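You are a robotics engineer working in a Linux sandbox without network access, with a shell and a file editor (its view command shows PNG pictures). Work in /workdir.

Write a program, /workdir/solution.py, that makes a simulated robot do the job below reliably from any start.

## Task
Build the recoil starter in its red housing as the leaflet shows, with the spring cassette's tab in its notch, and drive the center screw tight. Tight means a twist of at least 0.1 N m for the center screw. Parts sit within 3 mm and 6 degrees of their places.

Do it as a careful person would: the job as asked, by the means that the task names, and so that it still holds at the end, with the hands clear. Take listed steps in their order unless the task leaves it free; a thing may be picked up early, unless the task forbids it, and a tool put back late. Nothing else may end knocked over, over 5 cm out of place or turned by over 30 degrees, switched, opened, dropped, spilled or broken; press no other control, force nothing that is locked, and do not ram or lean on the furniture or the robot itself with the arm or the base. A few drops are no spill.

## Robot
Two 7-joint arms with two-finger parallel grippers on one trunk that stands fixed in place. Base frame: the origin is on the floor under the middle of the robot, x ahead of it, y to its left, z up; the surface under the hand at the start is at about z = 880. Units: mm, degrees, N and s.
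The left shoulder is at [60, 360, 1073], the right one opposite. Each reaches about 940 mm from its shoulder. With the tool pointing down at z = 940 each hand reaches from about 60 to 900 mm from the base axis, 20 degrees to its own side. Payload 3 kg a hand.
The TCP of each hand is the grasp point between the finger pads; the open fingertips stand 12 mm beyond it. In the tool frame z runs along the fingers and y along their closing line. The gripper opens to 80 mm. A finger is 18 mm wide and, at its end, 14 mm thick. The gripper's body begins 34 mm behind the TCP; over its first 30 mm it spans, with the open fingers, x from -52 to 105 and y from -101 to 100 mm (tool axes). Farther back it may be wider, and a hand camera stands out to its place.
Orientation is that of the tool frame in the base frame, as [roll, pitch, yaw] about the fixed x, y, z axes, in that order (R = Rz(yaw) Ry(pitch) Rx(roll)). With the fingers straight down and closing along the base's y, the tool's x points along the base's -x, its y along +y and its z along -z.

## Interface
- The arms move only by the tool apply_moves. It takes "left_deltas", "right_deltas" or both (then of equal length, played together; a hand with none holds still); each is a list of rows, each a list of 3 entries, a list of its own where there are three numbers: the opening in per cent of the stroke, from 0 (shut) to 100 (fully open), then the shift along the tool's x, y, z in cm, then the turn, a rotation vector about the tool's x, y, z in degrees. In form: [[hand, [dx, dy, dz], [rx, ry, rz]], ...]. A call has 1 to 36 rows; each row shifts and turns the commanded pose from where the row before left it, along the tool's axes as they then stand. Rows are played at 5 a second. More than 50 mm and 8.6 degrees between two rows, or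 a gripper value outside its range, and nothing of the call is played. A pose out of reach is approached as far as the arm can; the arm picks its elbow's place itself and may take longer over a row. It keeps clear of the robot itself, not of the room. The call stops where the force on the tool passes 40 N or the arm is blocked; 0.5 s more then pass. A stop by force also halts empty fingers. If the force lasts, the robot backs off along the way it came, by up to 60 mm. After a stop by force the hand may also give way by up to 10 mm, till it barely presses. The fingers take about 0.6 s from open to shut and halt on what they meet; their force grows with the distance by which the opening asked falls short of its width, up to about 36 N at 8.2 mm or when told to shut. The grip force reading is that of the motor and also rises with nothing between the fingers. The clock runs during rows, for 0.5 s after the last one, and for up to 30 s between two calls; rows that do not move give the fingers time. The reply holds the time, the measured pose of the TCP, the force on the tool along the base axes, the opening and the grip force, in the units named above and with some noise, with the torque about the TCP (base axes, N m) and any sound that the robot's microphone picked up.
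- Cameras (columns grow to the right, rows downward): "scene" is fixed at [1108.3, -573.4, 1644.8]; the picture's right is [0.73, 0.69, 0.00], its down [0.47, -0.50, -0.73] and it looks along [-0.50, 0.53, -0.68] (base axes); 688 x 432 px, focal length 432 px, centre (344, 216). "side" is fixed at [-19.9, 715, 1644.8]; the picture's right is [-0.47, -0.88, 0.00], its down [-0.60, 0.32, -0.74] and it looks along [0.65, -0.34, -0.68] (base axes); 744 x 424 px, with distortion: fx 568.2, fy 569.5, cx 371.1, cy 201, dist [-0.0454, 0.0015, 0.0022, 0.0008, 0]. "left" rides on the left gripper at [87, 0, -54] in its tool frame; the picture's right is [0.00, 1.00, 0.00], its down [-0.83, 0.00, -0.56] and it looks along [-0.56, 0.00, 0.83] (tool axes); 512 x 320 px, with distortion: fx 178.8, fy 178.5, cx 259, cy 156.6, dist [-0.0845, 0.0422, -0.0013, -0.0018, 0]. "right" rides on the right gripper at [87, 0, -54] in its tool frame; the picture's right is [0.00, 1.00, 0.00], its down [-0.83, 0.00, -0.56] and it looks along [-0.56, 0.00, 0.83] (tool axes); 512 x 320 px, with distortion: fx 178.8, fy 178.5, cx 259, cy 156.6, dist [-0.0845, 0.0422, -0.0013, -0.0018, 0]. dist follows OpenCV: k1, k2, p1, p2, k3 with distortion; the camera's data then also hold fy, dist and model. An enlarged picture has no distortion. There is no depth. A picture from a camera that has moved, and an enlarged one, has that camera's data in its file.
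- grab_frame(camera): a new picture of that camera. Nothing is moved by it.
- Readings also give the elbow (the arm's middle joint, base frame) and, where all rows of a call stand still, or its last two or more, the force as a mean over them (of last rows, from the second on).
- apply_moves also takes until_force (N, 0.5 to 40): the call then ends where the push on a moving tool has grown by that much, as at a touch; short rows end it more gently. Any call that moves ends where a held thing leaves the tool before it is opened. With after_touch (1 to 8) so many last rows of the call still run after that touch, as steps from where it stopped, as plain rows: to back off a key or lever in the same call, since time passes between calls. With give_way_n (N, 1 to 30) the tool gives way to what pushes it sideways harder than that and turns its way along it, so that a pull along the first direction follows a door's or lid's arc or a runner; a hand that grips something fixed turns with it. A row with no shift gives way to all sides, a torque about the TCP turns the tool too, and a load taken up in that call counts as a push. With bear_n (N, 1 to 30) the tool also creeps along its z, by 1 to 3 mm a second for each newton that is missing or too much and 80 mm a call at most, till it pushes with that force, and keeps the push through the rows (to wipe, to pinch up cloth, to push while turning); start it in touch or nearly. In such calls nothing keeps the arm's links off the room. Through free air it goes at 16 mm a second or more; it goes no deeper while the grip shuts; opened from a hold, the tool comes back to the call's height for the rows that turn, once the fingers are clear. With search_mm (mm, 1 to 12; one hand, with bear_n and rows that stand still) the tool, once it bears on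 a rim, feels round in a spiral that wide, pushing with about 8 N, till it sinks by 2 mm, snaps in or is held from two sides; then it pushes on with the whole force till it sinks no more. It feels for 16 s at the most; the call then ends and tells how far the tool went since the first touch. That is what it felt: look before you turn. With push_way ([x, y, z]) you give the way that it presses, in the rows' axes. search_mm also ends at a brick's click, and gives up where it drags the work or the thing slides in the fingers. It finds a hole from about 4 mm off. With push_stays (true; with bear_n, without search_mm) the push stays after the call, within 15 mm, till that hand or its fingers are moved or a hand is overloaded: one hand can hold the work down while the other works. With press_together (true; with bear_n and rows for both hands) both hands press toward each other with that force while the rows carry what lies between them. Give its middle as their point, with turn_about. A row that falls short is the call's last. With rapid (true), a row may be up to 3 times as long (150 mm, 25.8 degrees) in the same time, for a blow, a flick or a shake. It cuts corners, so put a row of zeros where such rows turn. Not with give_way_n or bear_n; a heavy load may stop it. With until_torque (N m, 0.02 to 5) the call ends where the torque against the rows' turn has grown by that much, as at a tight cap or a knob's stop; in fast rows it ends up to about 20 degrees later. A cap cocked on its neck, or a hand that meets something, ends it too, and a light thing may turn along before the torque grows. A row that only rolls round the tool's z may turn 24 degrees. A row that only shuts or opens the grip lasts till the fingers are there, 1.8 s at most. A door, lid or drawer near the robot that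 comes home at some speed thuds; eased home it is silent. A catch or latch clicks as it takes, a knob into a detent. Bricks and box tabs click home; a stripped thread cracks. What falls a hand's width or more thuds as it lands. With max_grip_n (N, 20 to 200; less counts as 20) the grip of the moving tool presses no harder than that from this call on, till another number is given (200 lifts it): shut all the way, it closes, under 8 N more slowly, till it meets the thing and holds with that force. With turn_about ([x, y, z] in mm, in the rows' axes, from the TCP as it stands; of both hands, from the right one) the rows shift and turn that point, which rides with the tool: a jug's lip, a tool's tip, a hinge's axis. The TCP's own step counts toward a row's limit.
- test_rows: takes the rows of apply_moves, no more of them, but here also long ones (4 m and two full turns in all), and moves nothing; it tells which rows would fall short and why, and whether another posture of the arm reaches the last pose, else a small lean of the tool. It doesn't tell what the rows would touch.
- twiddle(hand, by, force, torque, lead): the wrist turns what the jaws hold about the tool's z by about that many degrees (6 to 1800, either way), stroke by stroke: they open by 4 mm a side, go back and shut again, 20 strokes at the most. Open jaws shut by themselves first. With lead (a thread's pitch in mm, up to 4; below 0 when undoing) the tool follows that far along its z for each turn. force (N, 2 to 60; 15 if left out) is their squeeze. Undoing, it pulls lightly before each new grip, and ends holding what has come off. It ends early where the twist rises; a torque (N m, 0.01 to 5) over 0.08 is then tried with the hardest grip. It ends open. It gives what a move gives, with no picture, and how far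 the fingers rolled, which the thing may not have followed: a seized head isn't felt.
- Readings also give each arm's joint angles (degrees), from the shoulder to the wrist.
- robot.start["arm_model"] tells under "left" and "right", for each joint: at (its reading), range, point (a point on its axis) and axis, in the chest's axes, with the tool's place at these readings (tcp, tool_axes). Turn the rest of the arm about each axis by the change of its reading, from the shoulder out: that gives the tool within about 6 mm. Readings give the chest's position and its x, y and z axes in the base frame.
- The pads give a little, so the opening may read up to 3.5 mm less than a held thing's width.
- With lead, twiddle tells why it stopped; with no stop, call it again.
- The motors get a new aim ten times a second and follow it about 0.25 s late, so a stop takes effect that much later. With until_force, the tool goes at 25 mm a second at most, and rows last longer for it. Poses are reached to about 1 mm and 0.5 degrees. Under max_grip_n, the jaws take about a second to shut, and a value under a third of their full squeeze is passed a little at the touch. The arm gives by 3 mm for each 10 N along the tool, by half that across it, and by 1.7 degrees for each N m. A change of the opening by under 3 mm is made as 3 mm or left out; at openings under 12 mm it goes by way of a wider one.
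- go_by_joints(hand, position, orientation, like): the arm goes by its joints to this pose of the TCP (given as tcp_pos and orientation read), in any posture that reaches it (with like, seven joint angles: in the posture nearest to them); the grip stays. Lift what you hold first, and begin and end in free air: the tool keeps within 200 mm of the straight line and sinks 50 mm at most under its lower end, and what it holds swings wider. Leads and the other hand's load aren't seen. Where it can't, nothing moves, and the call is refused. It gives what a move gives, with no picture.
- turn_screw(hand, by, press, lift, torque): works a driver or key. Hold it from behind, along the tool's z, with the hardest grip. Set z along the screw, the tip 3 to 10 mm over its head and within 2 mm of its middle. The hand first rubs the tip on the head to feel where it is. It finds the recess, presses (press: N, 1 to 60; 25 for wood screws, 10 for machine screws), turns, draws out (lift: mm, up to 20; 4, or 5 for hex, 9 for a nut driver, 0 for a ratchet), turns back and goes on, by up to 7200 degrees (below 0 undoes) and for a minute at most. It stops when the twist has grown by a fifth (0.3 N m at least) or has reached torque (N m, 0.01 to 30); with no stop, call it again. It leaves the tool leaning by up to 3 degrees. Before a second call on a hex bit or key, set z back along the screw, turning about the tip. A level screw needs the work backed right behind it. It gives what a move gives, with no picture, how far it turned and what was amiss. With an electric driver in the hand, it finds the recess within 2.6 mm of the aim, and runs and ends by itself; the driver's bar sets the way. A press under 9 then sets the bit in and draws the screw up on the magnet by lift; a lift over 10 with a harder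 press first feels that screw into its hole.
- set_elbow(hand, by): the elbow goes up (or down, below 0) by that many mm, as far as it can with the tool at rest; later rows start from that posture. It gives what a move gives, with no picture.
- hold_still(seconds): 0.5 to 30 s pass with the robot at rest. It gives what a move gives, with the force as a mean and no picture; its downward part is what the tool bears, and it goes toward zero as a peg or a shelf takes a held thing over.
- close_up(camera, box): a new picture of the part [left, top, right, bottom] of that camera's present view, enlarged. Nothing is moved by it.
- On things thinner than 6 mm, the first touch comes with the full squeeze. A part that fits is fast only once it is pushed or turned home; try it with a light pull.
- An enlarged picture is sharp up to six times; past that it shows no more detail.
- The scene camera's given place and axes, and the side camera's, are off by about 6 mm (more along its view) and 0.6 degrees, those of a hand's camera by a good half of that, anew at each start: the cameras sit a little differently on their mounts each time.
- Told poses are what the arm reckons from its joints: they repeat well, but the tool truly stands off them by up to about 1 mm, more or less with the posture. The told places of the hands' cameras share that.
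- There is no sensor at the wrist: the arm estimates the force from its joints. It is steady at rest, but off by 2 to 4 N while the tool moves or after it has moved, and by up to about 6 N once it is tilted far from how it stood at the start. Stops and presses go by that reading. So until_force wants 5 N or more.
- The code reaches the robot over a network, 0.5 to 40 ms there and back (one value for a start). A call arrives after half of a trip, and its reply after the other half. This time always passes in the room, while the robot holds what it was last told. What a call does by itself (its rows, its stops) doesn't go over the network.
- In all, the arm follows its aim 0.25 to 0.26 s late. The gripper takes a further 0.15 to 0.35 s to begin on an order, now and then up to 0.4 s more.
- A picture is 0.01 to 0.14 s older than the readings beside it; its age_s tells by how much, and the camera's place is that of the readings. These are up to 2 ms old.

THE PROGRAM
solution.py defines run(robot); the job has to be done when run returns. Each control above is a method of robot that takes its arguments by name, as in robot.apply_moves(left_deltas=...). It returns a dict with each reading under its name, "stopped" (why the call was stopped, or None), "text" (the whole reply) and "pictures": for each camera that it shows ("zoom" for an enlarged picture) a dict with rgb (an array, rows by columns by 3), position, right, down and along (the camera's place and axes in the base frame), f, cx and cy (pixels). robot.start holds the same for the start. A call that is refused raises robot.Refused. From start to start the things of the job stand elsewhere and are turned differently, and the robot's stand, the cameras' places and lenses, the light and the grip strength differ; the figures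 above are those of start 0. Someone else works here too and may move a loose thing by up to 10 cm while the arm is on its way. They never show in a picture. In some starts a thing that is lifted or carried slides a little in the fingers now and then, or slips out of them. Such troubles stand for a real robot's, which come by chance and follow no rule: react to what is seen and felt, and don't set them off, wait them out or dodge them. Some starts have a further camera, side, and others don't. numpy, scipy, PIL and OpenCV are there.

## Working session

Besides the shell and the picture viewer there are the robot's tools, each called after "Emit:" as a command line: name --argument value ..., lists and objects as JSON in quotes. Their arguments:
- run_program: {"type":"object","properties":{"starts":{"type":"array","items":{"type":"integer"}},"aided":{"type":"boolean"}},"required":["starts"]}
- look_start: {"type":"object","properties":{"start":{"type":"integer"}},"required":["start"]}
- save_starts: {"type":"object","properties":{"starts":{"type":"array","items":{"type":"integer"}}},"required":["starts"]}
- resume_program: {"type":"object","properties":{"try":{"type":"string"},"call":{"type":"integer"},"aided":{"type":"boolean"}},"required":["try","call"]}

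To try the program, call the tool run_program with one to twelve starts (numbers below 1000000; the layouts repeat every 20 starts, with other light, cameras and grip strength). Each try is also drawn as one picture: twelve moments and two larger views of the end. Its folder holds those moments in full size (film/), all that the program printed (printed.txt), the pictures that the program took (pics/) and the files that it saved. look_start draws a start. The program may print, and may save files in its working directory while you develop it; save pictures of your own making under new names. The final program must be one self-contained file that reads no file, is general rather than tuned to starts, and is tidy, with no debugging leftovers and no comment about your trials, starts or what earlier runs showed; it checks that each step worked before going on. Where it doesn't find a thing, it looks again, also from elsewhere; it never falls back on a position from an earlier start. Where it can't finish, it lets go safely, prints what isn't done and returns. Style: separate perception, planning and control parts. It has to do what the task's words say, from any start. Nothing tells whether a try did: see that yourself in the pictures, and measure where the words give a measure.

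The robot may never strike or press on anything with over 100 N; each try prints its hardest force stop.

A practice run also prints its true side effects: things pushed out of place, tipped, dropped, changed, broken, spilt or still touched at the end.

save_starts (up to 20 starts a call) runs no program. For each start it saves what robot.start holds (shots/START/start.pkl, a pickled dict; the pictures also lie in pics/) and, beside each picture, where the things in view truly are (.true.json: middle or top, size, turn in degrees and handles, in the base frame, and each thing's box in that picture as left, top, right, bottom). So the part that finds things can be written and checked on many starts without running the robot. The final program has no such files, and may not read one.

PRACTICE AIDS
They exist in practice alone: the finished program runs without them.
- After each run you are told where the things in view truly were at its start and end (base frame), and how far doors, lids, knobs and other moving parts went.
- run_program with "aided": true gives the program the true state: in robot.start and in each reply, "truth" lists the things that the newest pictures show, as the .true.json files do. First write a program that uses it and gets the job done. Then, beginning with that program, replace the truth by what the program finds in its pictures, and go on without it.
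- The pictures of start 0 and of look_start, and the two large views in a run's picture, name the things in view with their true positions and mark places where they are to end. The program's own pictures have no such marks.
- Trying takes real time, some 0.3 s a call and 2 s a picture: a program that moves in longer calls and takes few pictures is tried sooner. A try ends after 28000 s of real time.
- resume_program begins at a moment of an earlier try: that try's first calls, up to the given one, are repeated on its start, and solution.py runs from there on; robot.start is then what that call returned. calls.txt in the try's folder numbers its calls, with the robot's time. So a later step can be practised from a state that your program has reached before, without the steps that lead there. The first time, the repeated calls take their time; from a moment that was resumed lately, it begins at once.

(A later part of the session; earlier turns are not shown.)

```bash
cd /workdir && ls -la . dev dev/src && cat dev/src/a_geometry.py
```

```text
.:
total 44
drwxr-xr-x  7 agent agent  4096 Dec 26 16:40 .
drwxr-xr-x 22 root  root   4096 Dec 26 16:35 ..
drwxr-xr-x  3 agent agent  4096 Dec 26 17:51 dev
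-rw-r--r--  1 agent agent   833 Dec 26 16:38 mont.py
drwxr-xr-x  2 agent agent  4096 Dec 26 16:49 pics
drwxr-xr-x 23 agent agent  4096 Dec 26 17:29 runs
drwxr-xr-x 22 agent agent  4096 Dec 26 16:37 shots
-rw-r--r--  1 agent agent 12072 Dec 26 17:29 solution.py
drwxr-xr-x  3 agent agent  4096 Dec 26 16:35 start0

dev:
total 180
drwxr-xr-x 3 agent agent  4096 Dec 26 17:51 .
drwxr-xr-x 7 agent agent  4096 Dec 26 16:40 ..
-rw-r--r-- 1 agent agent  9332 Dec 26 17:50 ba1.pkl
-rw-r--r-- 1 agent agent 38860 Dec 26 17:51 ba2.pkl
-rw-r--r-- 1 agent agent  4573 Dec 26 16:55 base.py
-rw-r--r-- 1 agent agent 12072 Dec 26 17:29 c1.py
-rw-r--r-- 1 agent agent  4458 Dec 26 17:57 cal.pkl
-rw-r--r-- 1 agent agent   293 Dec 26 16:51 cal0.pkl
-rw-r--r-- 1 agent agent  1246 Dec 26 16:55 carry.py
-rw-r--r-- 1 agent agent   491 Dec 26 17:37 ds.py
-rw-r--r-- 1 agent agent  1655 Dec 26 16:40 e1.py
-rw-r--r-- 1 agent agent  1332 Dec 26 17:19 e10.py
-rw-r--r-- 1 agent agent  2681 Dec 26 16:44 e2.py
-rw-r--r-- 1 agent agent  1035 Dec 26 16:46 e3.py
-rw-r--r-- 1 agent agent  2085 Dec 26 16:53 e4.py
-rw-r--r-- 1 agent agent   568 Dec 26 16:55 e5.py
-rw-r--r-- 1 agent agent   405 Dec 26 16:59 e6.py
-rw-r--r-- 1 agent agent   699 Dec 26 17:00 e7.py
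-rw-r--r-- 1 agent agent   847 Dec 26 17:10 e8.py
-rw-r--r-- 1 agent agent  1315 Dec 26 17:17 e9.py
-rw-r--r-- 1 agent agent  1283 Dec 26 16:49 g1.py
-rw-r--r-- 1 agent agent   671 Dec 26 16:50 g2.py
-rw-r--r-- 1 agent agent  2017 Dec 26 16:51 g3.py
-rw-r--r-- 1 agent agent  2549 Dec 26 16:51 g4.py
-rw-r--r-- 1 agent agent  4623 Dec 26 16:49 geo.py
-rw-r--r-- 1 agent agent  2059 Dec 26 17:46 lib.py
-rw-r--r-- 1 agent agent  8041 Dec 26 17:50 par.py
drwxr-xr-x 2 agent agent  4096 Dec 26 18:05 src

dev/src:
total 64
drwxr-xr-x 2 agent agent  4096 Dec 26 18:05 .
drwxr-xr-x 3 agent agent  4096 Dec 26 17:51 ..
-rw-r--r-- 1 agent agent  9579 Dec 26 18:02 a_geometry.py
-rw-r--r-- 1 agent agent  9779 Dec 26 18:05 b_models.py
-rw-r--r-- 1 agent agent 16037 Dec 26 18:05 c_vision.py
-rw-r--r-- 1 agent agent 12941 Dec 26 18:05 d_plan.py
"""Builds the recoil starter in its housing and drives the center screw tight.

The file has five parts: geometry, the models of the parts and of the hand,
perception, planning and control.  Units are mm, degrees, N and N m; a pose is
a 4 x 4 matrix, in the base frame unless its name says otherwise.
"""
import itertools
from dataclasses import dataclass, field

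import cv2
import numpy as np
from scipy.spatial.transform import Rotation

# ---------------------------------------------------------------------------
# Geometry
# ---------------------------------------------------------------------------

X, Y, UP = np.eye(3)
inverse = np.linalg.inv


def length(vectors):
    return np.linalg.norm(vectors, axis=-1)


def unit(vectors):
    return vectors / (length(vectors)[..., None] + 1e-12)


def wrapped(angle, middle=0.0):
    """The same angle, within half a turn of the middle."""
    return (angle - middle + 180) % 360 - 180 + middle


def heading(angle):
    """The level unit vector, or vectors, at this azimuth."""
    angle = np.radians(angle)
    return np.stack([np.cos(angle), np.sin(angle), 0 * angle], -1)


def azimuth(vector):
    return np.degrees(np.arctan2(vector[..., 1], vector[..., 0]))


def angle_between(a, b):
    return np.degrees(np.arccos(np.clip(np.sum(unit(a) * unit(b), -1), -1, 1)))


def pose(position=(0, 0, 0), turn=(0, 0, 0)):
    """The pose, or poses, with this position and rotation vector."""
    position, turn = np.broadcast_arrays(np.asarray(position, float), np.asarray(turn, float))
    result = np.tile(np.eye(4), position.shape[:-1] + (1, 1))
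    result[..., :3, :3] = Rotation.from_rotvec(np.radians(turn)).as_matrix()
    result[..., :3, 3] = position
    return result


def spun(angle):
    """A turn, or turns, about z."""
    return pose(turn=np.multiply.outer(angle, UP))


def origin(frame):
    return frame[..., :3, 3]


def axis(frame):
    return frame[..., :3, 2]


def turn_of(frame):
    return Rotation.from_matrix(frame[..., :3, :3]).as_rotvec(degrees=True)


def tilt_of(frame):
    return angle_between(axis(frame), UP)


def placed(frame, points):
    """Points given in a frame, in the frame's parent."""
    return np.asarray(points) @ np.swapaxes(frame[..., :3, :3], -1, -2) + origin(frame)[..., None, :]


def point_in(frame, point):
    return frame[..., :3, :3] @ np.asarray(point, float) + origin(frame)


def shifted(frame, shift):
    return pose(shift) @ frame


def moved_to(frame, position):
    return shifted(frame, np.asarray(position, float) - origin(frame))


def turned(frame, turn, pivot):
    """The frame after a turn, given in its parent's axes, about the pivot."""
    return pose(pivot, turn) @ shifted(frame, -np.asarray(pivot, float))


def swing(start, end):
    """The shortest rotation vector that takes one direction to another."""
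    return unit(np.cross(start, end) + 1e-9 * X) * angle_between(start, end)[..., None]


def levelled(frame, pivot=(0, 0, 0)):
    """The frame set upright about one of its own points."""
    return turned(frame, swing(axis(frame), UP), point_in(frame, pivot))


def difference(a, b):
    """The distance and the angle between two poses."""
    return length(origin(a) - origin(b)), length(turn_of(inverse(a) @ b))


def pointing_down(position, yaw=0.0, lean=0.0):
    """A tool pose; at yaw 0 the camera is on the -x side, and a lean lowers the camera."""
    return pose(position, yaw * UP) @ pose(turn=(180 - lean) * Y)


class Solid:
    """An outline in the xy plane, drawn out along z from low to high."""

    def __init__(self, low, high, centre, reach):
        self.low, self.high, self.centre, self.reach = low, high, np.asarray(centre, float), reach

    def inset(self, xy):
        """How far inside the outline the points lie."""
        raise NotImplementedError

    def depth(self, points):
        """How far inside the solid the points lie; below 0 outside."""
        z = points[..., 2]
        return np.minimum(self.inset(points[..., :2]), np.minimum(z - self.low, self.high - z))

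    def hides(self, points, eye):
        """Which of the points the solid hides from the eye."""
        rays = eye - points
        climb = np.where(np.abs(rays[:, 2]) < 1e-6, 1e-6, rays[:, 2])
        slab = np.sort(([self.low, self.high] - points[:, 2:]) / climb[:, None], axis=1)
        run = length(rays[:, :2]) + 1e-6
        nearest = np.sum((self.centre - points[:, :2]) * rays[:, :2], axis=1) / run ** 2
        enter = np.maximum(np.maximum(slab[:, 0], nearest - self.reach / run), 0)
        leave = np.minimum(np.minimum(slab[:, 1], nearest + self.reach / run), 1)
        shares = np.linspace(enter, leave, 20, axis=1)[..., None]
        return (enter < leave) & (self.depth(points[:, None] + shares * rays[:, None]).max(1) > 0.1)


class Round(Solid):
    """A cylinder, or with a bore a tube."""

    def __init__(self, radius, low, high, bore=0.0, centre=(0, 0)):
        super().__init__(low, high, centre, radius)
        self.radius, self.bore = radius, bore

    def inset(self, xy):
        away = length(xy - self.centre)
        return np.minimum(self.radius - away, away - self.bore) if self.bore else self.radius - away


class Prism(Solid):
    """A convex prism with its corners in order, either way round."""

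    def __init__(self, corners, low, high):
        self.corners = np.array(corners, float)
        centre = self.corners.mean(0)
        super().__init__(low, high, centre, length(self.corners - centre).max())
        sides = np.roll(self.corners, -1, 0) - self.corners
        self.normals = unit(sides[:, ::-1] * [1, -1])
        self.normals *= np.sign(np.sum((self.corners - centre) * self.normals, 1))[:, None]

    def inset(self, xy):
        return np.min(np.sum(self.corners * self.normals, 1) - xy @ self.normals.T, -1)


def box(x, y, z):
    """A prism from its spans along the three axes."""
    return Prism([(x[0], y[0]), (x[1], y[0]), (x[1], y[1]), (x[0], y[1])], *z)


def circle(radius, z, count, faces=(1, 1), centre=(0, 0), arc=(0, 360)):
    """Edge samples on a circle.

    A sample is its point, its tangent and the normals of the two faces that
    meet there.  The faces are given as: outward (1), inward (-1) or no wall
    (0), and upward (1) or downward (-1).
    """
    outward = heading(arc[0] + (np.arange(count) + 0.5) / count * (arc[1] - arc[0]))
    points = outward * radius + [*centre, z]
    return np.stack([points, np.cross(UP, outward), faces[0] * outward, faces[1] * UP + 0 * outward], 1)


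def line(start, end, count, first=UP, second=UP):
    """Edge samples on a straight edge between faces with these normals."""
    start, end = np.array(start, float), np.array(end, float)
    points = start + (np.arange(count)[:, None] + 1) / (count + 1) * (end - start)
    return np.stack(np.broadcast_arrays(points, unit(end - start), first, second), 1)


def outline(prism, z, side, spacing, sides=None):
    """Edge samples round a prism's upper (1) or lower (-1) face."""
    ends = np.roll(prism.corners, -1, 0)
    return np.vstack([line([*prism.corners[k], z], [*ends[k], z],
                           max(1, round(length(ends[k] - prism.corners[k]) / spacing)),
                           [*prism.normals[k], 0], side * UP)
                      for k in sides or range(len(ends))])


def upright(prism, corner, count):
    """Edge samples along one corner of a prism."""
    xy = prism.corners[corner]
    return line([*xy, prism.low], [*xy, prism.high], count,
                [*prism.normals[corner - 1], 0], [*prism.normals[corner], 0])


class Shape:
    """A rigid thing: its solids, its sharp edges and the cylinders whose flanks show."""

    def __init__(self, solids, edges=(), flanks=()):
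        self.solids, self.flanks = solids, flanks
        self.edges = np.vstack([np.zeros((0, 4, 3)), *edges])
        lows = np.min([[*(s.centre - s.reach), s.low] for s in solids], 0)
        highs = np.max([[*(s.centre + s.reach), s.high] for s in solids], 0)
        cloud = np.random.default_rng(0).uniform(lows, highs, (20000, 3))
        depths = self.depth(cloud)
        self.core, self.hull = cloud[depths > 0.5][:30], cloud[(depths > -0.3) & (depths < 0.3)][:500]
        self.middle = (self.hull.min(0) + self.hull.max(0)) / 2
        self.radius = length(self.hull - self.middle).max()

    def depth(self, points):
        return np.max([solid.depth(points) for solid in self.solids], 0)

    def hides(self, points, eye):
        return np.any([solid.hides(points, eye) for solid in self.solids], 0)

    def contours(self, eyes, stride=1):
        """For each eye: points and tangents of all contours, and which of them face it."""
        edges = self.edges[::stride]
        points, tangents = (np.broadcast_to(edges[:, k], (len(eyes), len(edges), 3)) for k in (0, 1))
        facing = np.maximum(*(eyes @ edges[:, k].T - np.sum(edges[:, 0] * edges[:, k], 1) for k in (2, 3))) > 1
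        pieces = [(points, tangents, facing)]
        for solid, count in self.flanks:
            away = eyes[:, :2] - solid.centre
            spread = np.degrees(np.arccos(np.minimum(solid.radius / length(away), 1)))
            heights = np.linspace(solid.low, solid.high, max(1, count // stride) + 2)[1:-1, None] * UP
            for sign in (-1, 1):
                flank = (heading(azimuth(away) + sign * spread) * solid.radius + [*solid.centre, 0])[:, None] + heights
                pieces.append((flank, UP + 0 * flank, (spread[:, None] + 0 * flank[..., 0]) > 60))
        return tuple(np.concatenate(piece, 1) for piece in zip(*pieces))
```

```bash
cd /workdir && cat dev/src/b_models.py
```

```text
# ---------------------------------------------------------------------------
# Models of the hand and of the parts
# ---------------------------------------------------------------------------

FINGERTIP = 12.0
FULL_OPENING = 80.0
FINGER_AXES = pose(turn=np.full(3, 120 / np.sqrt(3)))  # has its z along the tool's x


def finger_shape(opening):
    """Both fingers at an opening, as the hand camera sees them, in FINGER_AXES."""
    solids, edges = [], []
    for side in (-1, 1):
        def at(x, outward, z):
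            return side * (opening / 2 + outward), z, x

        for corners in ([(0, -5.3), (0, 9.8), (14.2, 9.8), (14.2, -5.3)], [(8.2, -5.3), (15, -5.3), (36, -34), (20, -34)]):
            solids.append(Prism([at(0, *corner)[:2] for corner in corners], -8.6, 8.6))
        for start, end, count in (((8.7, 9.39, -5.37), (8.7, 9.39, 8), 12),
                                  ((8.7, 14.32, -5.37), (8.7, 14.28, 8), 8),
                                  ((8.7, 2, 9.67), (8.7, 13, 9.89), 10),
                                  ((8.7, 1.5, -5.37), (8.7, 7.5, -5.37), 6),
                                  ((8.7, 8.01, -5.37), (-8.7, 8.01, -5.37), 10),
                                  ((-8.7, 1, -5.39), (-8.7, 7, -5.47), 8)):
            edges.append(line(at(*start), at(*end), count))
    return Shape(solids, edges)


def lattice(*values):
    return np.array(list(itertools.product(*values)), float)


def finger_points(opening):
    """Points all over both fingers, in the tool frame."""
    one = np.vstack([lattice((-8.7, -4.4, 0, 4.4, 8.7), (0, 7, 14), (-5, 0, 5, 10)),
                     lattice((-7, -3.5, 0, 3.5, 7), (0, 6, 12), (FINGERTIP,)),
                     lattice((-10, 0, 10), (11, 24), (-15,)), lattice((-11, 0, 11), (18, 34), (-28,))]) + Y * opening / 2
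    return np.vstack([one, one * [1, -1, 1]])


PALM_POINTS = np.vstack([lattice(np.linspace(-52, 52, 7), np.linspace(-100, 100, 11), (-34,)),
                         lattice((70, 88, 105), (-30, 0, 30), (-40,)),
                         lattice((-55, 0, 55), (-100, -50, 0, 50, 100), (-64,)),
                         lattice((-60, 0, 60), (-60, 0, 60), (-110, -160, -210))])


PULL_HANDLE = heading(60) * 105 + heading(150) * np.linspace(-25, 25, 9)[:, None] + 20 * UP


def housing_shape():
    """The origin is under the post, on the board; the notch faces -x."""
    post = Round(7.9, 5, 47)
    ears = [(angle, heading(angle)[:2] * 81.9) for angle in (0, 120, 240)]
    pull = Prism((heading(60) * [[98], [113], [113], [98]] + heading(150) * [[-35], [-35], [35], [35]])[:, :2], 5, 32)
    solids = [Round(74.9, 0, 5), Round(74.9, 5, 33.9, 71.2), Round(32.5, 5, 8.85, 28.6), post, Round(5, 46, 51.8), pull]
    edges = [circle(74.9, 33.9, 60), circle(71.2, 33.9, 60, (-1, 1)), circle(4.3, 52.15, 16), circle(3.05, 52.15, 12, (-1, 1)),
             circle(28.56, 8.85, 24, (-1, 1), arc=(-165, 165)), circle(32.5, 8.85, 24, arc=(-165, 165))]
    for angle, centre in ears:
        solids += [Round(9.9, 30, 33.75, centre=centre), Round(3.5, 0, 38, centre=centre)]
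        edges.append(circle(9.9, 33.75, 14, centre=centre, arc=(angle - 100, angle + 100)))
    for angle in range(0, 360, 15):
        edges += [line(*(heading(angle + side) * [[41.96], [64.91]] + 5.45 * UP), 2) for side in (-3.24, 3.24)]
        edges += [circle(radius, 5.45, 1, (0, 1), arc=(angle - 1, angle + 1)) for radius in (41.96, 64.91)]
    return Shape(solids, edges, [(post, 8)])


def cassette_shape():
    """The tab points along -x."""
    case, tab = Round(27.9, 0, 9.4, 8.6), box((-37.7, -26), (-4.55, 4.55), (0, 8.8))
    edges = [circle(27.87, 9.7, 40), circle(27.87, 0, 30, (1, -1)), circle(25.16, 10.1, 50, (0, 1)),
             circle(10.07, 10.1, 20, (0, 1)), outline(tab, 8.8, 1, 1.2, (0, 2, 3)), upright(tab, 0, 3), upright(tab, 3, 3)]
    return Shape([case, tab], edges, [(case, 4)])


PAWL_HOLE = np.array([8.16, 18.92])


def reel_shape():
    solids = [Round(57.9, 0, 13.3, 8.3), Round(28.9, 13.3, 22.75, 8.3)]
    edges = [circle(57.9, 13.3, 80), circle(28.9, 22.75, 40), circle(8.32, 22.75, 20, (-1, 1))]
    return Shape(solids, edges + [circle(3.64, 22.75, 20, (-1, 1), side * PAWL_HOLE) for side in (-1, 1)])


def collar_shape():
    tube = Round(11.44, 0, 9.3, 8.59)
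    edges = [circle(10.94, 9.67, 32), circle(9.13, 9.67, 28, (-1, 1)), circle(11.44, 0.3, 32, (1, -1)), circle(8.59, 0.3, 24, (-1, -1))]
    return Shape([tube], edges, [(tube, 6)])


def pawl_shape(with_pin):
    """The origin is where the pin leaves the body; the blade points along x."""
    heel, pin = Round(4.6, 0, 9.05), Round(3.5, -6.75, 0)
    blade = Prism([(0, -4.6), (24.95, -4.35), (19, 3.5), (0, 4.6)], 0, 9.05)
    edges = [upright(blade, 1, 6), upright(blade, 2, 4)]
    for z, side in ((0, -1), (9.05, 1)):
        edges += [circle(4.6, z, 10, (1, side), arc=(90, 270)), outline(blade, z, side, 1.9, (0, 1, 2))]
    if with_pin:
        return Shape([heel, blade, pin], edges + [circle(3.5, -6.75, 14, (1, -1))], [(heel, 6), (pin, 6)])
    return Shape([heel, blade], edges, [(heel, 6)])


def plate_shape():
    hub = Round(12.9, 2.3, 10.6, 3.9)
    edges = [circle(26.9, 2, 60), circle(26.9, 0, 30, (0, -1)), circle(12.9, 10.9, 36), circle(3.95, 10.9, 16, (-1, 1))]
    return Shape([Round(26.9, 0, 2), hub], edges, [(hub, 4)])


def screw_shape(with_shank):
    """The origin is at the tip."""
    head, shank = Round(5.38, 13.7, 17.3), Round(3, 0, 13.7)
    edges = [circle(4.39, 17.8, 24), circle(5.38, 13.7, 24, (1, -1))]
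    if with_shank:
        return Shape([head, shank], edges + [circle(3, 0.4, 14, (1, -1))], [(head, 4), (shank, 10)])
    return Shape([head], edges, [(head, 4)])


def driver_shape():
    """The origin is at the tip; z runs up the shaft."""
    flanks = [(Round(2.9, 4, 14.7), 10), (Round(2.7, 14.7, 100), 16), (Round(12.5, 106, 124), 8),
              (Round(15.3, 138, 146), 2), (Round(16.1, 156, 194), 14)]
    solids = [Round(2.4, 0.8, 100), Round(11.8, 101, 205), Round(15.3, 140, 200)]
    edges = [circle(1, 0.6, 6, (1, -1)), circle(2.6, 14.75, 8, (1, 0)), circle(12.1, 125.6, 20, (1, 0)), circle(15.9, 191.3, 24, (1, 0))]
    return Shape(solids, edges, flanks)


HOLDER = Shape([Round(35, -13, 0)])  # stands for whatever a pawl or the screw is stuck in


# Colours are judged against the fingers' white, by the logarithms of red over
# green, of green over blue and of green itself.

def red(redness, yellowness, lightness):
    return redness > 0.45


def green(redness, yellowness, lightness):
    return (redness < -0.15) & (yellowness > 0.12)


def yellow(redness, yellowness, lightness):
    return (yellowness > 0.55) & (redness < 0.5)


def grey(redness, yellowness, lightness):
    return (np.abs(redness) < 0.13) & (np.abs(yellowness) < 0.16)


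def black(redness, yellowness, lightness):
    return grey(redness, yellowness, lightness) & (lightness < -0.55)


def silver(redness, yellowness, lightness):
    return grey(redness, yellowness, lightness) & (lightness > -0.6)


def ivory(redness, yellowness, lightness):
    return (redness > -0.03) & (redness < 0.16) & (yellowness > -0.02) & (yellowness < 0.22) & (lightness > -0.75)


def steel_blue(redness, yellowness, lightness):
    return (redness < 0.02) & (redness > -0.2) & (yellowness < -0.03)


def handle_colours(*tones):
    return green(*tones) | grey(*tones)


@dataclass
class Jaw:
    """A way to pinch a part.

    It has the point between the pads, the closing direction (None: any across
    the part's axis), the width, and how far the tool may lean from the axis.
    """
    point: tuple
    direction: tuple
    width: float
    lean: float = 180


@dataclass(eq=False)
class Part:
    """A kind of thing, and what the program knows about it."""
    name: str
    shape: Shape
    colour: object
    period: float        # it is the same after this turn about z; 0 if it is round
    rests: list          # its own directions that may point up when it lies about
    jaws: list = ()
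    entry: float = 0     # how far it slides in its fit until it is seated
    standing: Shape = None  # what shows of it when it stands upright, if that needs a hole
    foot: float = 0      # the height on it of that hole's rim
    mark: tuple = None   # colour, middle and radius of the patch by which it is spotted from afar

    def __post_init__(self):
        self.mark = self.mark or (self.colour, self.shape.middle, self.shape.radius)

    def at_rest(self, frame):
        """What shows of the part when it rests in this pose."""
        return self.standing if self.standing and tilt_of(frame) < 10 else self.shape


HOUSING = Part('housing', housing_shape(), red, 360, [UP], mark=(red, (0, 0, 20), 75))
CASSETTE = Part('spring cassette', cassette_shape(), steel_blue, 360, [UP], [Jaw((0, 0, 8), None, 56)], 47,
                mark=(steel_blue, (0, 0, 10), 25))
REEL = Part('rope reel', reel_shape(), black, 180, [UP], [Jaw((0, 0, 20.5), None, 57.8)], 37)
COLLAR = Part('friction collar', collar_shape(), ivory, 0, [UP, X], [Jaw((0, 0, 8), None, 22.9)], 14)
PAWL = Part('pawl', pawl_shape(True), yellow, 360, [UP, Y, -Y, -UP],
            [Jaw((10.2, -2.1, 7), heading(-10), 30, 30), Jaw((14, 0, 4.5), UP, 9.1), Jaw((0, 0, -4.5), None, 7)], 8,
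            pawl_shape(False), mark=(yellow, (9, 0, 4), 10))
PLATE = Part('friction plate', plate_shape(), yellow, 0, [UP, -UP], [Jaw((0, 0, 9), None, 25.8)], 4)
SCREW = Part('center screw', screw_shape(True), silver, 0, [UP, X + 0.17 * UP, -UP],
             [Jaw((0, 0, 16), None, 10.8), Jaw((0, 0, 4), None, 6)], 8, screw_shape(False), 9, mark=(silver, (0, 0, 15), 6))
DRIVER = Part('screwdriver', driver_shape(), handle_colours, 0, [X + 0.05 * UP], [Jaw((0, 0, 168), None, 32.5)],
              mark=(green, (0, 0, 113), 12))
```

```bash
cd /workdir && cat dev/src/c_vision.py
```

```text
# ---------------------------------------------------------------------------
# Perception: pictures in, poses out
# ---------------------------------------------------------------------------

def camera_pose(picture):
    """A picture's told camera pose: x to the right, y down, z along the view."""
    axes = np.column_stack([picture['right'], picture['down'], picture['along']])
    return pose(picture['position'], Rotation.from_matrix(axes).as_rotvec(degrees=True))


class View:
    """An undistorted picture, where it was taken from, and what stood in the way."""

    def __init__(self, picture, camera, white=None, blinds=()):
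        self.rgb = picture['rgb'].astype(np.float32)
        self.focal, self.centre = picture['f'], np.array([picture['cx'], picture['cy']])
        self.size = np.array(self.rgb.shape[1::-1])
        self.camera, self.white, self.blinds = camera, white, list(blinds)
        self.tone = cv2.GaussianBlur(np.log(self.rgb + 25), (0, 0), 0.8)
        self.maps = {}

    @property
    def eye(self):
        return origin(self.camera)

    def pixels(self, points):
        local = (points - self.eye) @ self.camera[:3, :3]
        return self.centre + self.focal * local[..., :2] / np.maximum(local[..., 2:], 1)

    def rays(self, pixels):
        flat = (np.asarray(pixels, float) - self.centre) / self.focal
        return np.concatenate([flat, 1 + 0 * flat[..., :1]], -1) @ self.camera[:3, :3].T

    def on_level(self, pixels, height):
        """The points at this height that the pixels show."""
        rays = self.rays(pixels)
        return self.eye + rays * ((height - self.eye[2]) / np.minimum(rays[..., 2], -0.05))[..., None]

    def scale(self, point):
        """Pixels per mm at a point."""
        return self.focal / max((point - self.eye) @ axis(self.camera), 20)

    def within(self, pixels, border=2):
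        return np.all((pixels > border) & (pixels < self.size - border), -1)

    def lookup(self, image, pixels):
        cells = np.clip(pixels, 0, self.size - 1).astype(int)
        return image[cells[..., 1], cells[..., 0]]

    def unblocked(self, points, others=()):
        """Which points neither the fingers nor these other things hide."""
        free = np.ones(len(points), bool)
        for shape, frame in [*self.blinds, *others]:
            back = inverse(frame)
            free &= ~shape.hides(placed(back, points), point_in(back, self.eye))
        return free

    def open_map(self):
        """The pixels that the fingers leave free."""
        if 'open' not in self.maps:
            image = np.ones(self.rgb.shape[:2], np.uint8)
            for shape, frame in self.blinds:
                for solid in shape.solids:
                    corners = [[*xy, z] for xy in solid.corners for z in (solid.low, solid.high)]
                    cv2.fillConvexPoly(image, cv2.convexHull(self.pixels(placed(frame, corners)).astype(np.int32)), 0)
            self.maps['open'] = cv2.erode(image, np.ones((5, 5), np.uint8)) > 0
        return self.maps['open']

    def edge_map(self, blur):
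        """Per pixel, how sure an edge is there, as a vector at twice the angle of its normal."""
        blur = 2 ** round(np.log2(max(blur, 1)))
        if blur not in self.maps:
            tone = cv2.GaussianBlur(self.tone, (0, 0), blur / 2) if blur > 1 else self.tone
            du, dv = (cv2.Sobel(tone, cv2.CV_32F, *order) * (blur + 1) / 8 for order in ((1, 0), (0, 1)))
            double = np.dstack([np.sum(du * du - dv * dv, 2), np.sum(2 * du * dv, 2)])
            strength = np.sqrt(length(double))[..., None]
            sure = unit(double) * strength / (strength + 0.09)
            self.maps[blur] = cv2.GaussianBlur(sure, (0, 0), blur / 3)
        return self.maps[blur]

    def colour_map(self, colour):
        """Per pixel, whether it may belong to a thing of this colour."""
        if colour not in self.maps:
            red, green, blue = np.moveaxis(np.log((cv2.GaussianBlur(self.rgb, (0, 0), 1) + 8) / self.white), 2, 0)
            self.maps[colour] = (colour(red - green, green - blue, green) & self.open_map()).astype(np.float32)
        return self.maps[colour]

    def nearest_edges(self, pixels, normals, reach):
        """Along each normal, the offset to the likeliest edge, and that edge's weight."""
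        steps = np.arange(-reach - 1, reach + 1.01, 0.5)
        across = pixels[:, None] + steps[:, None] * normals[:, None] - 0.5
        along = normals[:, None, ::-1] * [1, -1]
        profile = np.mean([cv2.remap(self.tone, (across + k * along).astype(np.float32), None, cv2.INTER_LINEAR,
                                     borderMode=cv2.BORDER_REPLICATE) for k in (-1.5, 0, 1.5)], 0)
        slope = length(profile[:, 2:] - profile[:, :-2])
        before, here, after = slope[:, :-2], slope[:, 1:-1], slope[:, 2:]
        steps = steps[2:-2]
        merit = np.sqrt(here) * ((here >= after) & (here > before)) * np.exp(-(steps / reach) ** 2)
        best = merit.argmax(1)
        before, here, after = (values[np.arange(len(best)), best] for values in (before, here, after))
        offsets = steps[best] + np.clip((before - after) / np.minimum(before - 2 * here + after, -1e-9), -1, 1) / 4
        return offsets, (merit.max(1) > 0.1) * np.minimum(1, here / 0.06)


def likeness(shape, frames, view, blur, colour=None, stride=1):
    """How well the shape, at each of many poses, lies on a view's edges and colours: 0 to 1."""
    eyes = np.einsum('nij,ni->nj', frames[:, :3, :3], view.eye - origin(frames))
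    points, tangents, facing = shape.contours(eyes, stride)
    pixels = view.pixels(placed(frames, points))
    du, dv = np.moveaxis(unit(view.pixels(placed(frames, points + 0.1 * tangents)) - pixels), -1, 0)
    edge = view.lookup(view.edge_map(blur * view.scale(origin(frames).mean(0))), pixels)
    agreement = np.maximum(edge[..., 0] * (dv * dv - du * du) - edge[..., 1] * 2 * du * dv, -0.1)
    shown = view.within(pixels) & view.lookup(view.open_map(), pixels)
    score = np.sum(facing * np.where(shown, agreement, 0.15), 1) / np.maximum(facing.sum(1), 1)
    if colour:
        pixels = view.pixels(placed(frames, shape.core))
        shown = view.within(pixels) & view.lookup(view.open_map(), pixels)
        score *= 0.2 + 0.8 * np.where(shown, view.lookup(view.colour_map(colour), pixels), 0.6).mean(1)
    return score


def climb(shape, frames, views, spread, colour=None, rounds=6, crowd=400):
    """Random search from these poses for the likest one.

    The spread gives the first steps: shifts along and turns about the base axes.
    Returns the pose and its likeness.
    """
    random = np.random.default_rng(1)
    spread = np.array(spread, float)
    for step in np.geomspace(1, min(0.15, 0.5 / spread[0]), rounds):
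        parents = frames[random.integers(len(frames), size=crowd)]
        change = random.normal(size=(crowd, 6)) * spread * step
        middles = point_in(parents, shape.middle)
        frames = np.vstack([frames, pose(middles + change[:, :3], change[:, 3:]) @ shifted(parents, -middles)])
        blur = max(spread[0] * step * 0.8, 0.35)
        scores = np.mean([likeness(shape, frames, view, blur, colour, 2) for view in views], 0)
        frames = frames[np.argsort(-scores)[:crowd // 20]]
    return frames[0], scores.max()


@dataclass
class Fit:
    """A fitted pose, and the share of the expected contours that were found on it."""
    pose: np.ndarray
    support: float


def visible_contours(shape, frame, view, others):
    eye = point_in(inverse(frame), view.eye)
    points, tangents, facing = (piece[0] for piece in shape.contours(eye[None]))
    points, tangents = points[facing], tangents[facing] @ frame[:3, :3].T
    world = placed(frame, points)
    keep = view.within(view.pixels(world), 4) & ~shape.hides(points, eye) & view.unblocked(world, others)
    return points[keep], unit(view.pixels(world + 0.1 * tangents) - view.pixels(world))[keep, ::-1] * [1, -1]


def fit(sights, frame, slack, others=(), reaches=(2.0, 1.0, 0.6, 0.4), pivot=(0, 0, 0), expected=None):
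    """Draws a pose onto the edges in some views.

    The sights are pairs of shape and view.  The slack is how far the pose may
    be from the expected one, along and about the shape's own axes at the pivot.
    """
    anchor = inverse((frame if expected is None else expected) @ pose(pivot))
    slack = np.maximum(slack, 1e-3)
    misses, weights = np.zeros(0), np.zeros(0)
    for reach in reaches:
        targets = []
        for shape, view in sights:
            points, normals = visible_contours(shape, frame, view, others)
            if len(points):
                pixels = view.pixels(placed(frame, points))
                span = max(2, round(reach * view.scale(point_in(frame, shape.middle))))
                offsets, weight = view.nearest_edges(pixels, normals, span)
                targets.append((view, points, normals, np.sum(pixels * normals, 1) + offsets, weight, span))
        for _ in range(4 if targets else 0):
            slopes, misses, weights, robust = [], [], [], []
            for view, points, normals, target, weight, span in targets:
                world = placed(frame, points)
                pixels = view.pixels(world)
                pull = np.column_stack([normals * view.focal, -np.sum(normals * (pixels - view.centre), 1)])
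                pull = pull @ view.camera[:3, :3].T @ frame[:3, :3] / ((world - view.eye) @ axis(view.camera))[:, None]
                slopes.append(np.hstack([pull, np.radians(np.cross(points - pivot, pull))]))
                misses.append(target - np.sum(pixels * normals, 1))
                weights.append(weight)
                robust.append(weight / (1 + (misses[-1] / max(0.6, span / 4)) ** 2))
            slopes, misses, weights, robust = map(np.concatenate, (slopes, misses, weights, robust))
            away = anchor @ frame @ pose(pivot)
            away = np.r_[origin(away), turn_of(away)]
            trust = robust / 2
            step = np.linalg.solve(slopes.T * trust @ slopes + np.diag(slack ** -2.0),
                                   slopes.T @ (trust * misses) - away / slack ** 2)
            frame = frame @ pose(step[:3] + pivot, step[3:]) @ pose(-np.asarray(pivot))
    return Fit(frame, np.sum(weights * (np.abs(misses) < 1.2)) / max(len(misses), 25))


def calibrate(pictures, openings, told_mount):
    """A hand camera's true pose on the tool and its white, from pictures of the fingers."""
    sights = [(finger_shape(opening), View(picture, told_mount)) for picture, opening in zip(pictures, openings)]
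    frames = pose(lattice(*[np.arange(-12, 13)] * 3)) @ FINGER_AXES
    frame = frames[np.argmax(sum(likeness(shape, frames, view, 1, stride=2) for shape, view in sights))]
    found = fit(sights, frame, [5, 5, 5, 0.35, 0.35, 0.35], reaches=(1, 0.6, 0.4, 0.3, 0.3),
                pivot=point_in(inverse(frame), origin(told_mount)))
    view, backs = sights[-1][1], lattice(np.array([-1, 1]) * (openings[-1] / 2 + 11.8), range(-3, 8), (8.7,))
    white = np.median(view.lookup(view.rgb, view.pixels(placed(found.pose, backs))), 0) + 8
    return FINGER_AXES @ inverse(found.pose) @ told_mount, white, found.support


def patches(part, view, level):
    """The pixels about which the part's colour gathers at the part's size, strongest first."""
    colour, _, radius = part.mark
    size = radius * view.scale(view.on_level(view.size / 2, level))
    shrink = max(1.0, size / 6)
    image = cv2.resize(view.colour_map(colour), None, fx=1 / shrink, fy=1 / shrink, interpolation=cv2.INTER_AREA)
    size /= shrink
    mass = cv2.GaussianBlur(image, (0, 0), size * 0.6) - cv2.GaussianBlur(image, (0, 0), size * 1.6)
    rows, columns = np.nonzero((mass > 0.07) & (mass >= cv2.dilate(mass, np.ones((int(size) * 2 + 1,) * 2))))
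    order = np.argsort(-mass[rows, columns])
    return (np.column_stack([columns, rows])[order] + 0.5) * shrink


def resting(part, rest):
    """The part's shape and its poses, turned all ways, with this direction up and its mark over the origin."""
    frame = pose(turn=swing(unit(rest), UP))
    shape = part.at_rest(frame)
    frame = shifted(frame, -point_in(frame, part.mark[1]) * [1, 1, 0] - placed(frame, shape.hull)[:, 2].min() * UP)
    return shape, frame[None] if part.period == 0 and abs(rest[2]) == 1 else spun(np.arange(0, 360, 5)) @ frame


def unlikeliness(frame):
    """A thing is taken to be upside down only on clear evidence."""
    return 0.25 if tilt_of(frame) > 135 else 0.0


def clashes(part, frame, others):
    """Whether the part in this pose would be inside one of the other things."""
    core = placed(frame, part.at_rest(frame).core)
    return any(np.mean(shape.depth(placed(inverse(place), core)) > 0) > 0.3 for shape, place in others)


def guess(part, view, level, others):
    """Poses at which a wide view may show the part, each with its likeness, best first."""
    guesses = []
    stray = max(2.0, part.mark[2] / 5)
    for pixel in patches(part, view, level)[:10]:
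        ray = view.on_level(pixel, np.linspace(level + 70, level, 36))
        beneath = ray[np.argmin(np.r_[view.unblocked(ray, others)[:-1], False])]
        found = []
        for rest in part.rests:
            shape, frames = resting(part, rest)
            height = point_in(frames[0], part.mark[1])[2]
            frames = shifted(frames, view.on_level(pixel, beneath[2] + height) - height * UP)
            frame, score = climb(shape, frames, [view], [stray, stray, 5, 0, 0, 10], part.colour)
            found.append((frame, score - unlikeliness(frame)))
        guesses.append(max(found, key=lambda pair: pair[1]))
    return sorted((pair for pair in guesses if not clashes(part, pair[0], others)), key=lambda pair: -pair[1])


def refine(shape, views, frame, others, slack, expected=None):
    """Fits a shape that is near this pose; the slack is for shift, height, tilt and spin."""
    shift, height, tilt, spin = slack
    return fit([(shape, view) for view in views], frame, [shift, shift, height, tilt, tilt, spin], others,
               (1.5, 1.0, 0.6, 0.4), shape.middle, expected)


def track(shape, views, frame, others, slack):
    """Follows a shape that is expected at this pose but may have moved by a few times the slack."""
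    shift, height, tilt, spin = slack
    near = refine(shape, views, frame, others, slack)
    start, _ = climb(shape, frame[None], views, np.array([shift, shift, height, tilt, tilt, spin]) * 1.5)
    if spin == 0:
        start = moved_to(turned(frame, swing(axis(frame), axis(start)), origin(frame)), origin(start))
    far = refine(shape, views, start, others, slack, start)
    return far if far.support > near.support + 0.04 else near


def identify(part, views, frame, others):
    """The pose of a part that lies about there, however it lies, from enlarged views."""
    mark = point_in(frame, part.mark[1])
    marks = mark + unit(mark - views[0].eye) * np.linspace(-20, 20, 9)[:, None]
    stray = max(2.5, part.mark[2] / 8)
    results = []
    for rest in part.rests:
        shape, frames = resting(part, rest)
        frames = np.vstack([shifted(frames, point - point_in(frames[0], part.mark[1])) for point in marks])
        for tilt in (0, 12):
            start, score = climb(shape, frames, views, [stray, stray, stray, tilt, tilt, 10], part.colour, 7, 600)
            found = refine(part.at_rest(start), views, start, others, (3, 3, tilt + 0.2, 5 * (part.period > 0 or rest[2] < 1)))
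            if not clashes(part, found.pose, others):
                results.append((found.support + score - unlikeliness(start) - tilt / 120, found))
    return max(results, key=lambda result: result[0])[1] if results else Fit(frame, 0.0)


def oriented_housing(views, frame):
    """Of the housing's three like-looking poses, the one with its black pull handle in place."""
    frames = frame @ spun([0, 120, 240])
    dark = sum(view.lookup(view.colour_map(black), view.pixels(placed(frames, PULL_HANDLE))).mean(1) for view in views)
    return frames[np.argmax(dark)]
```

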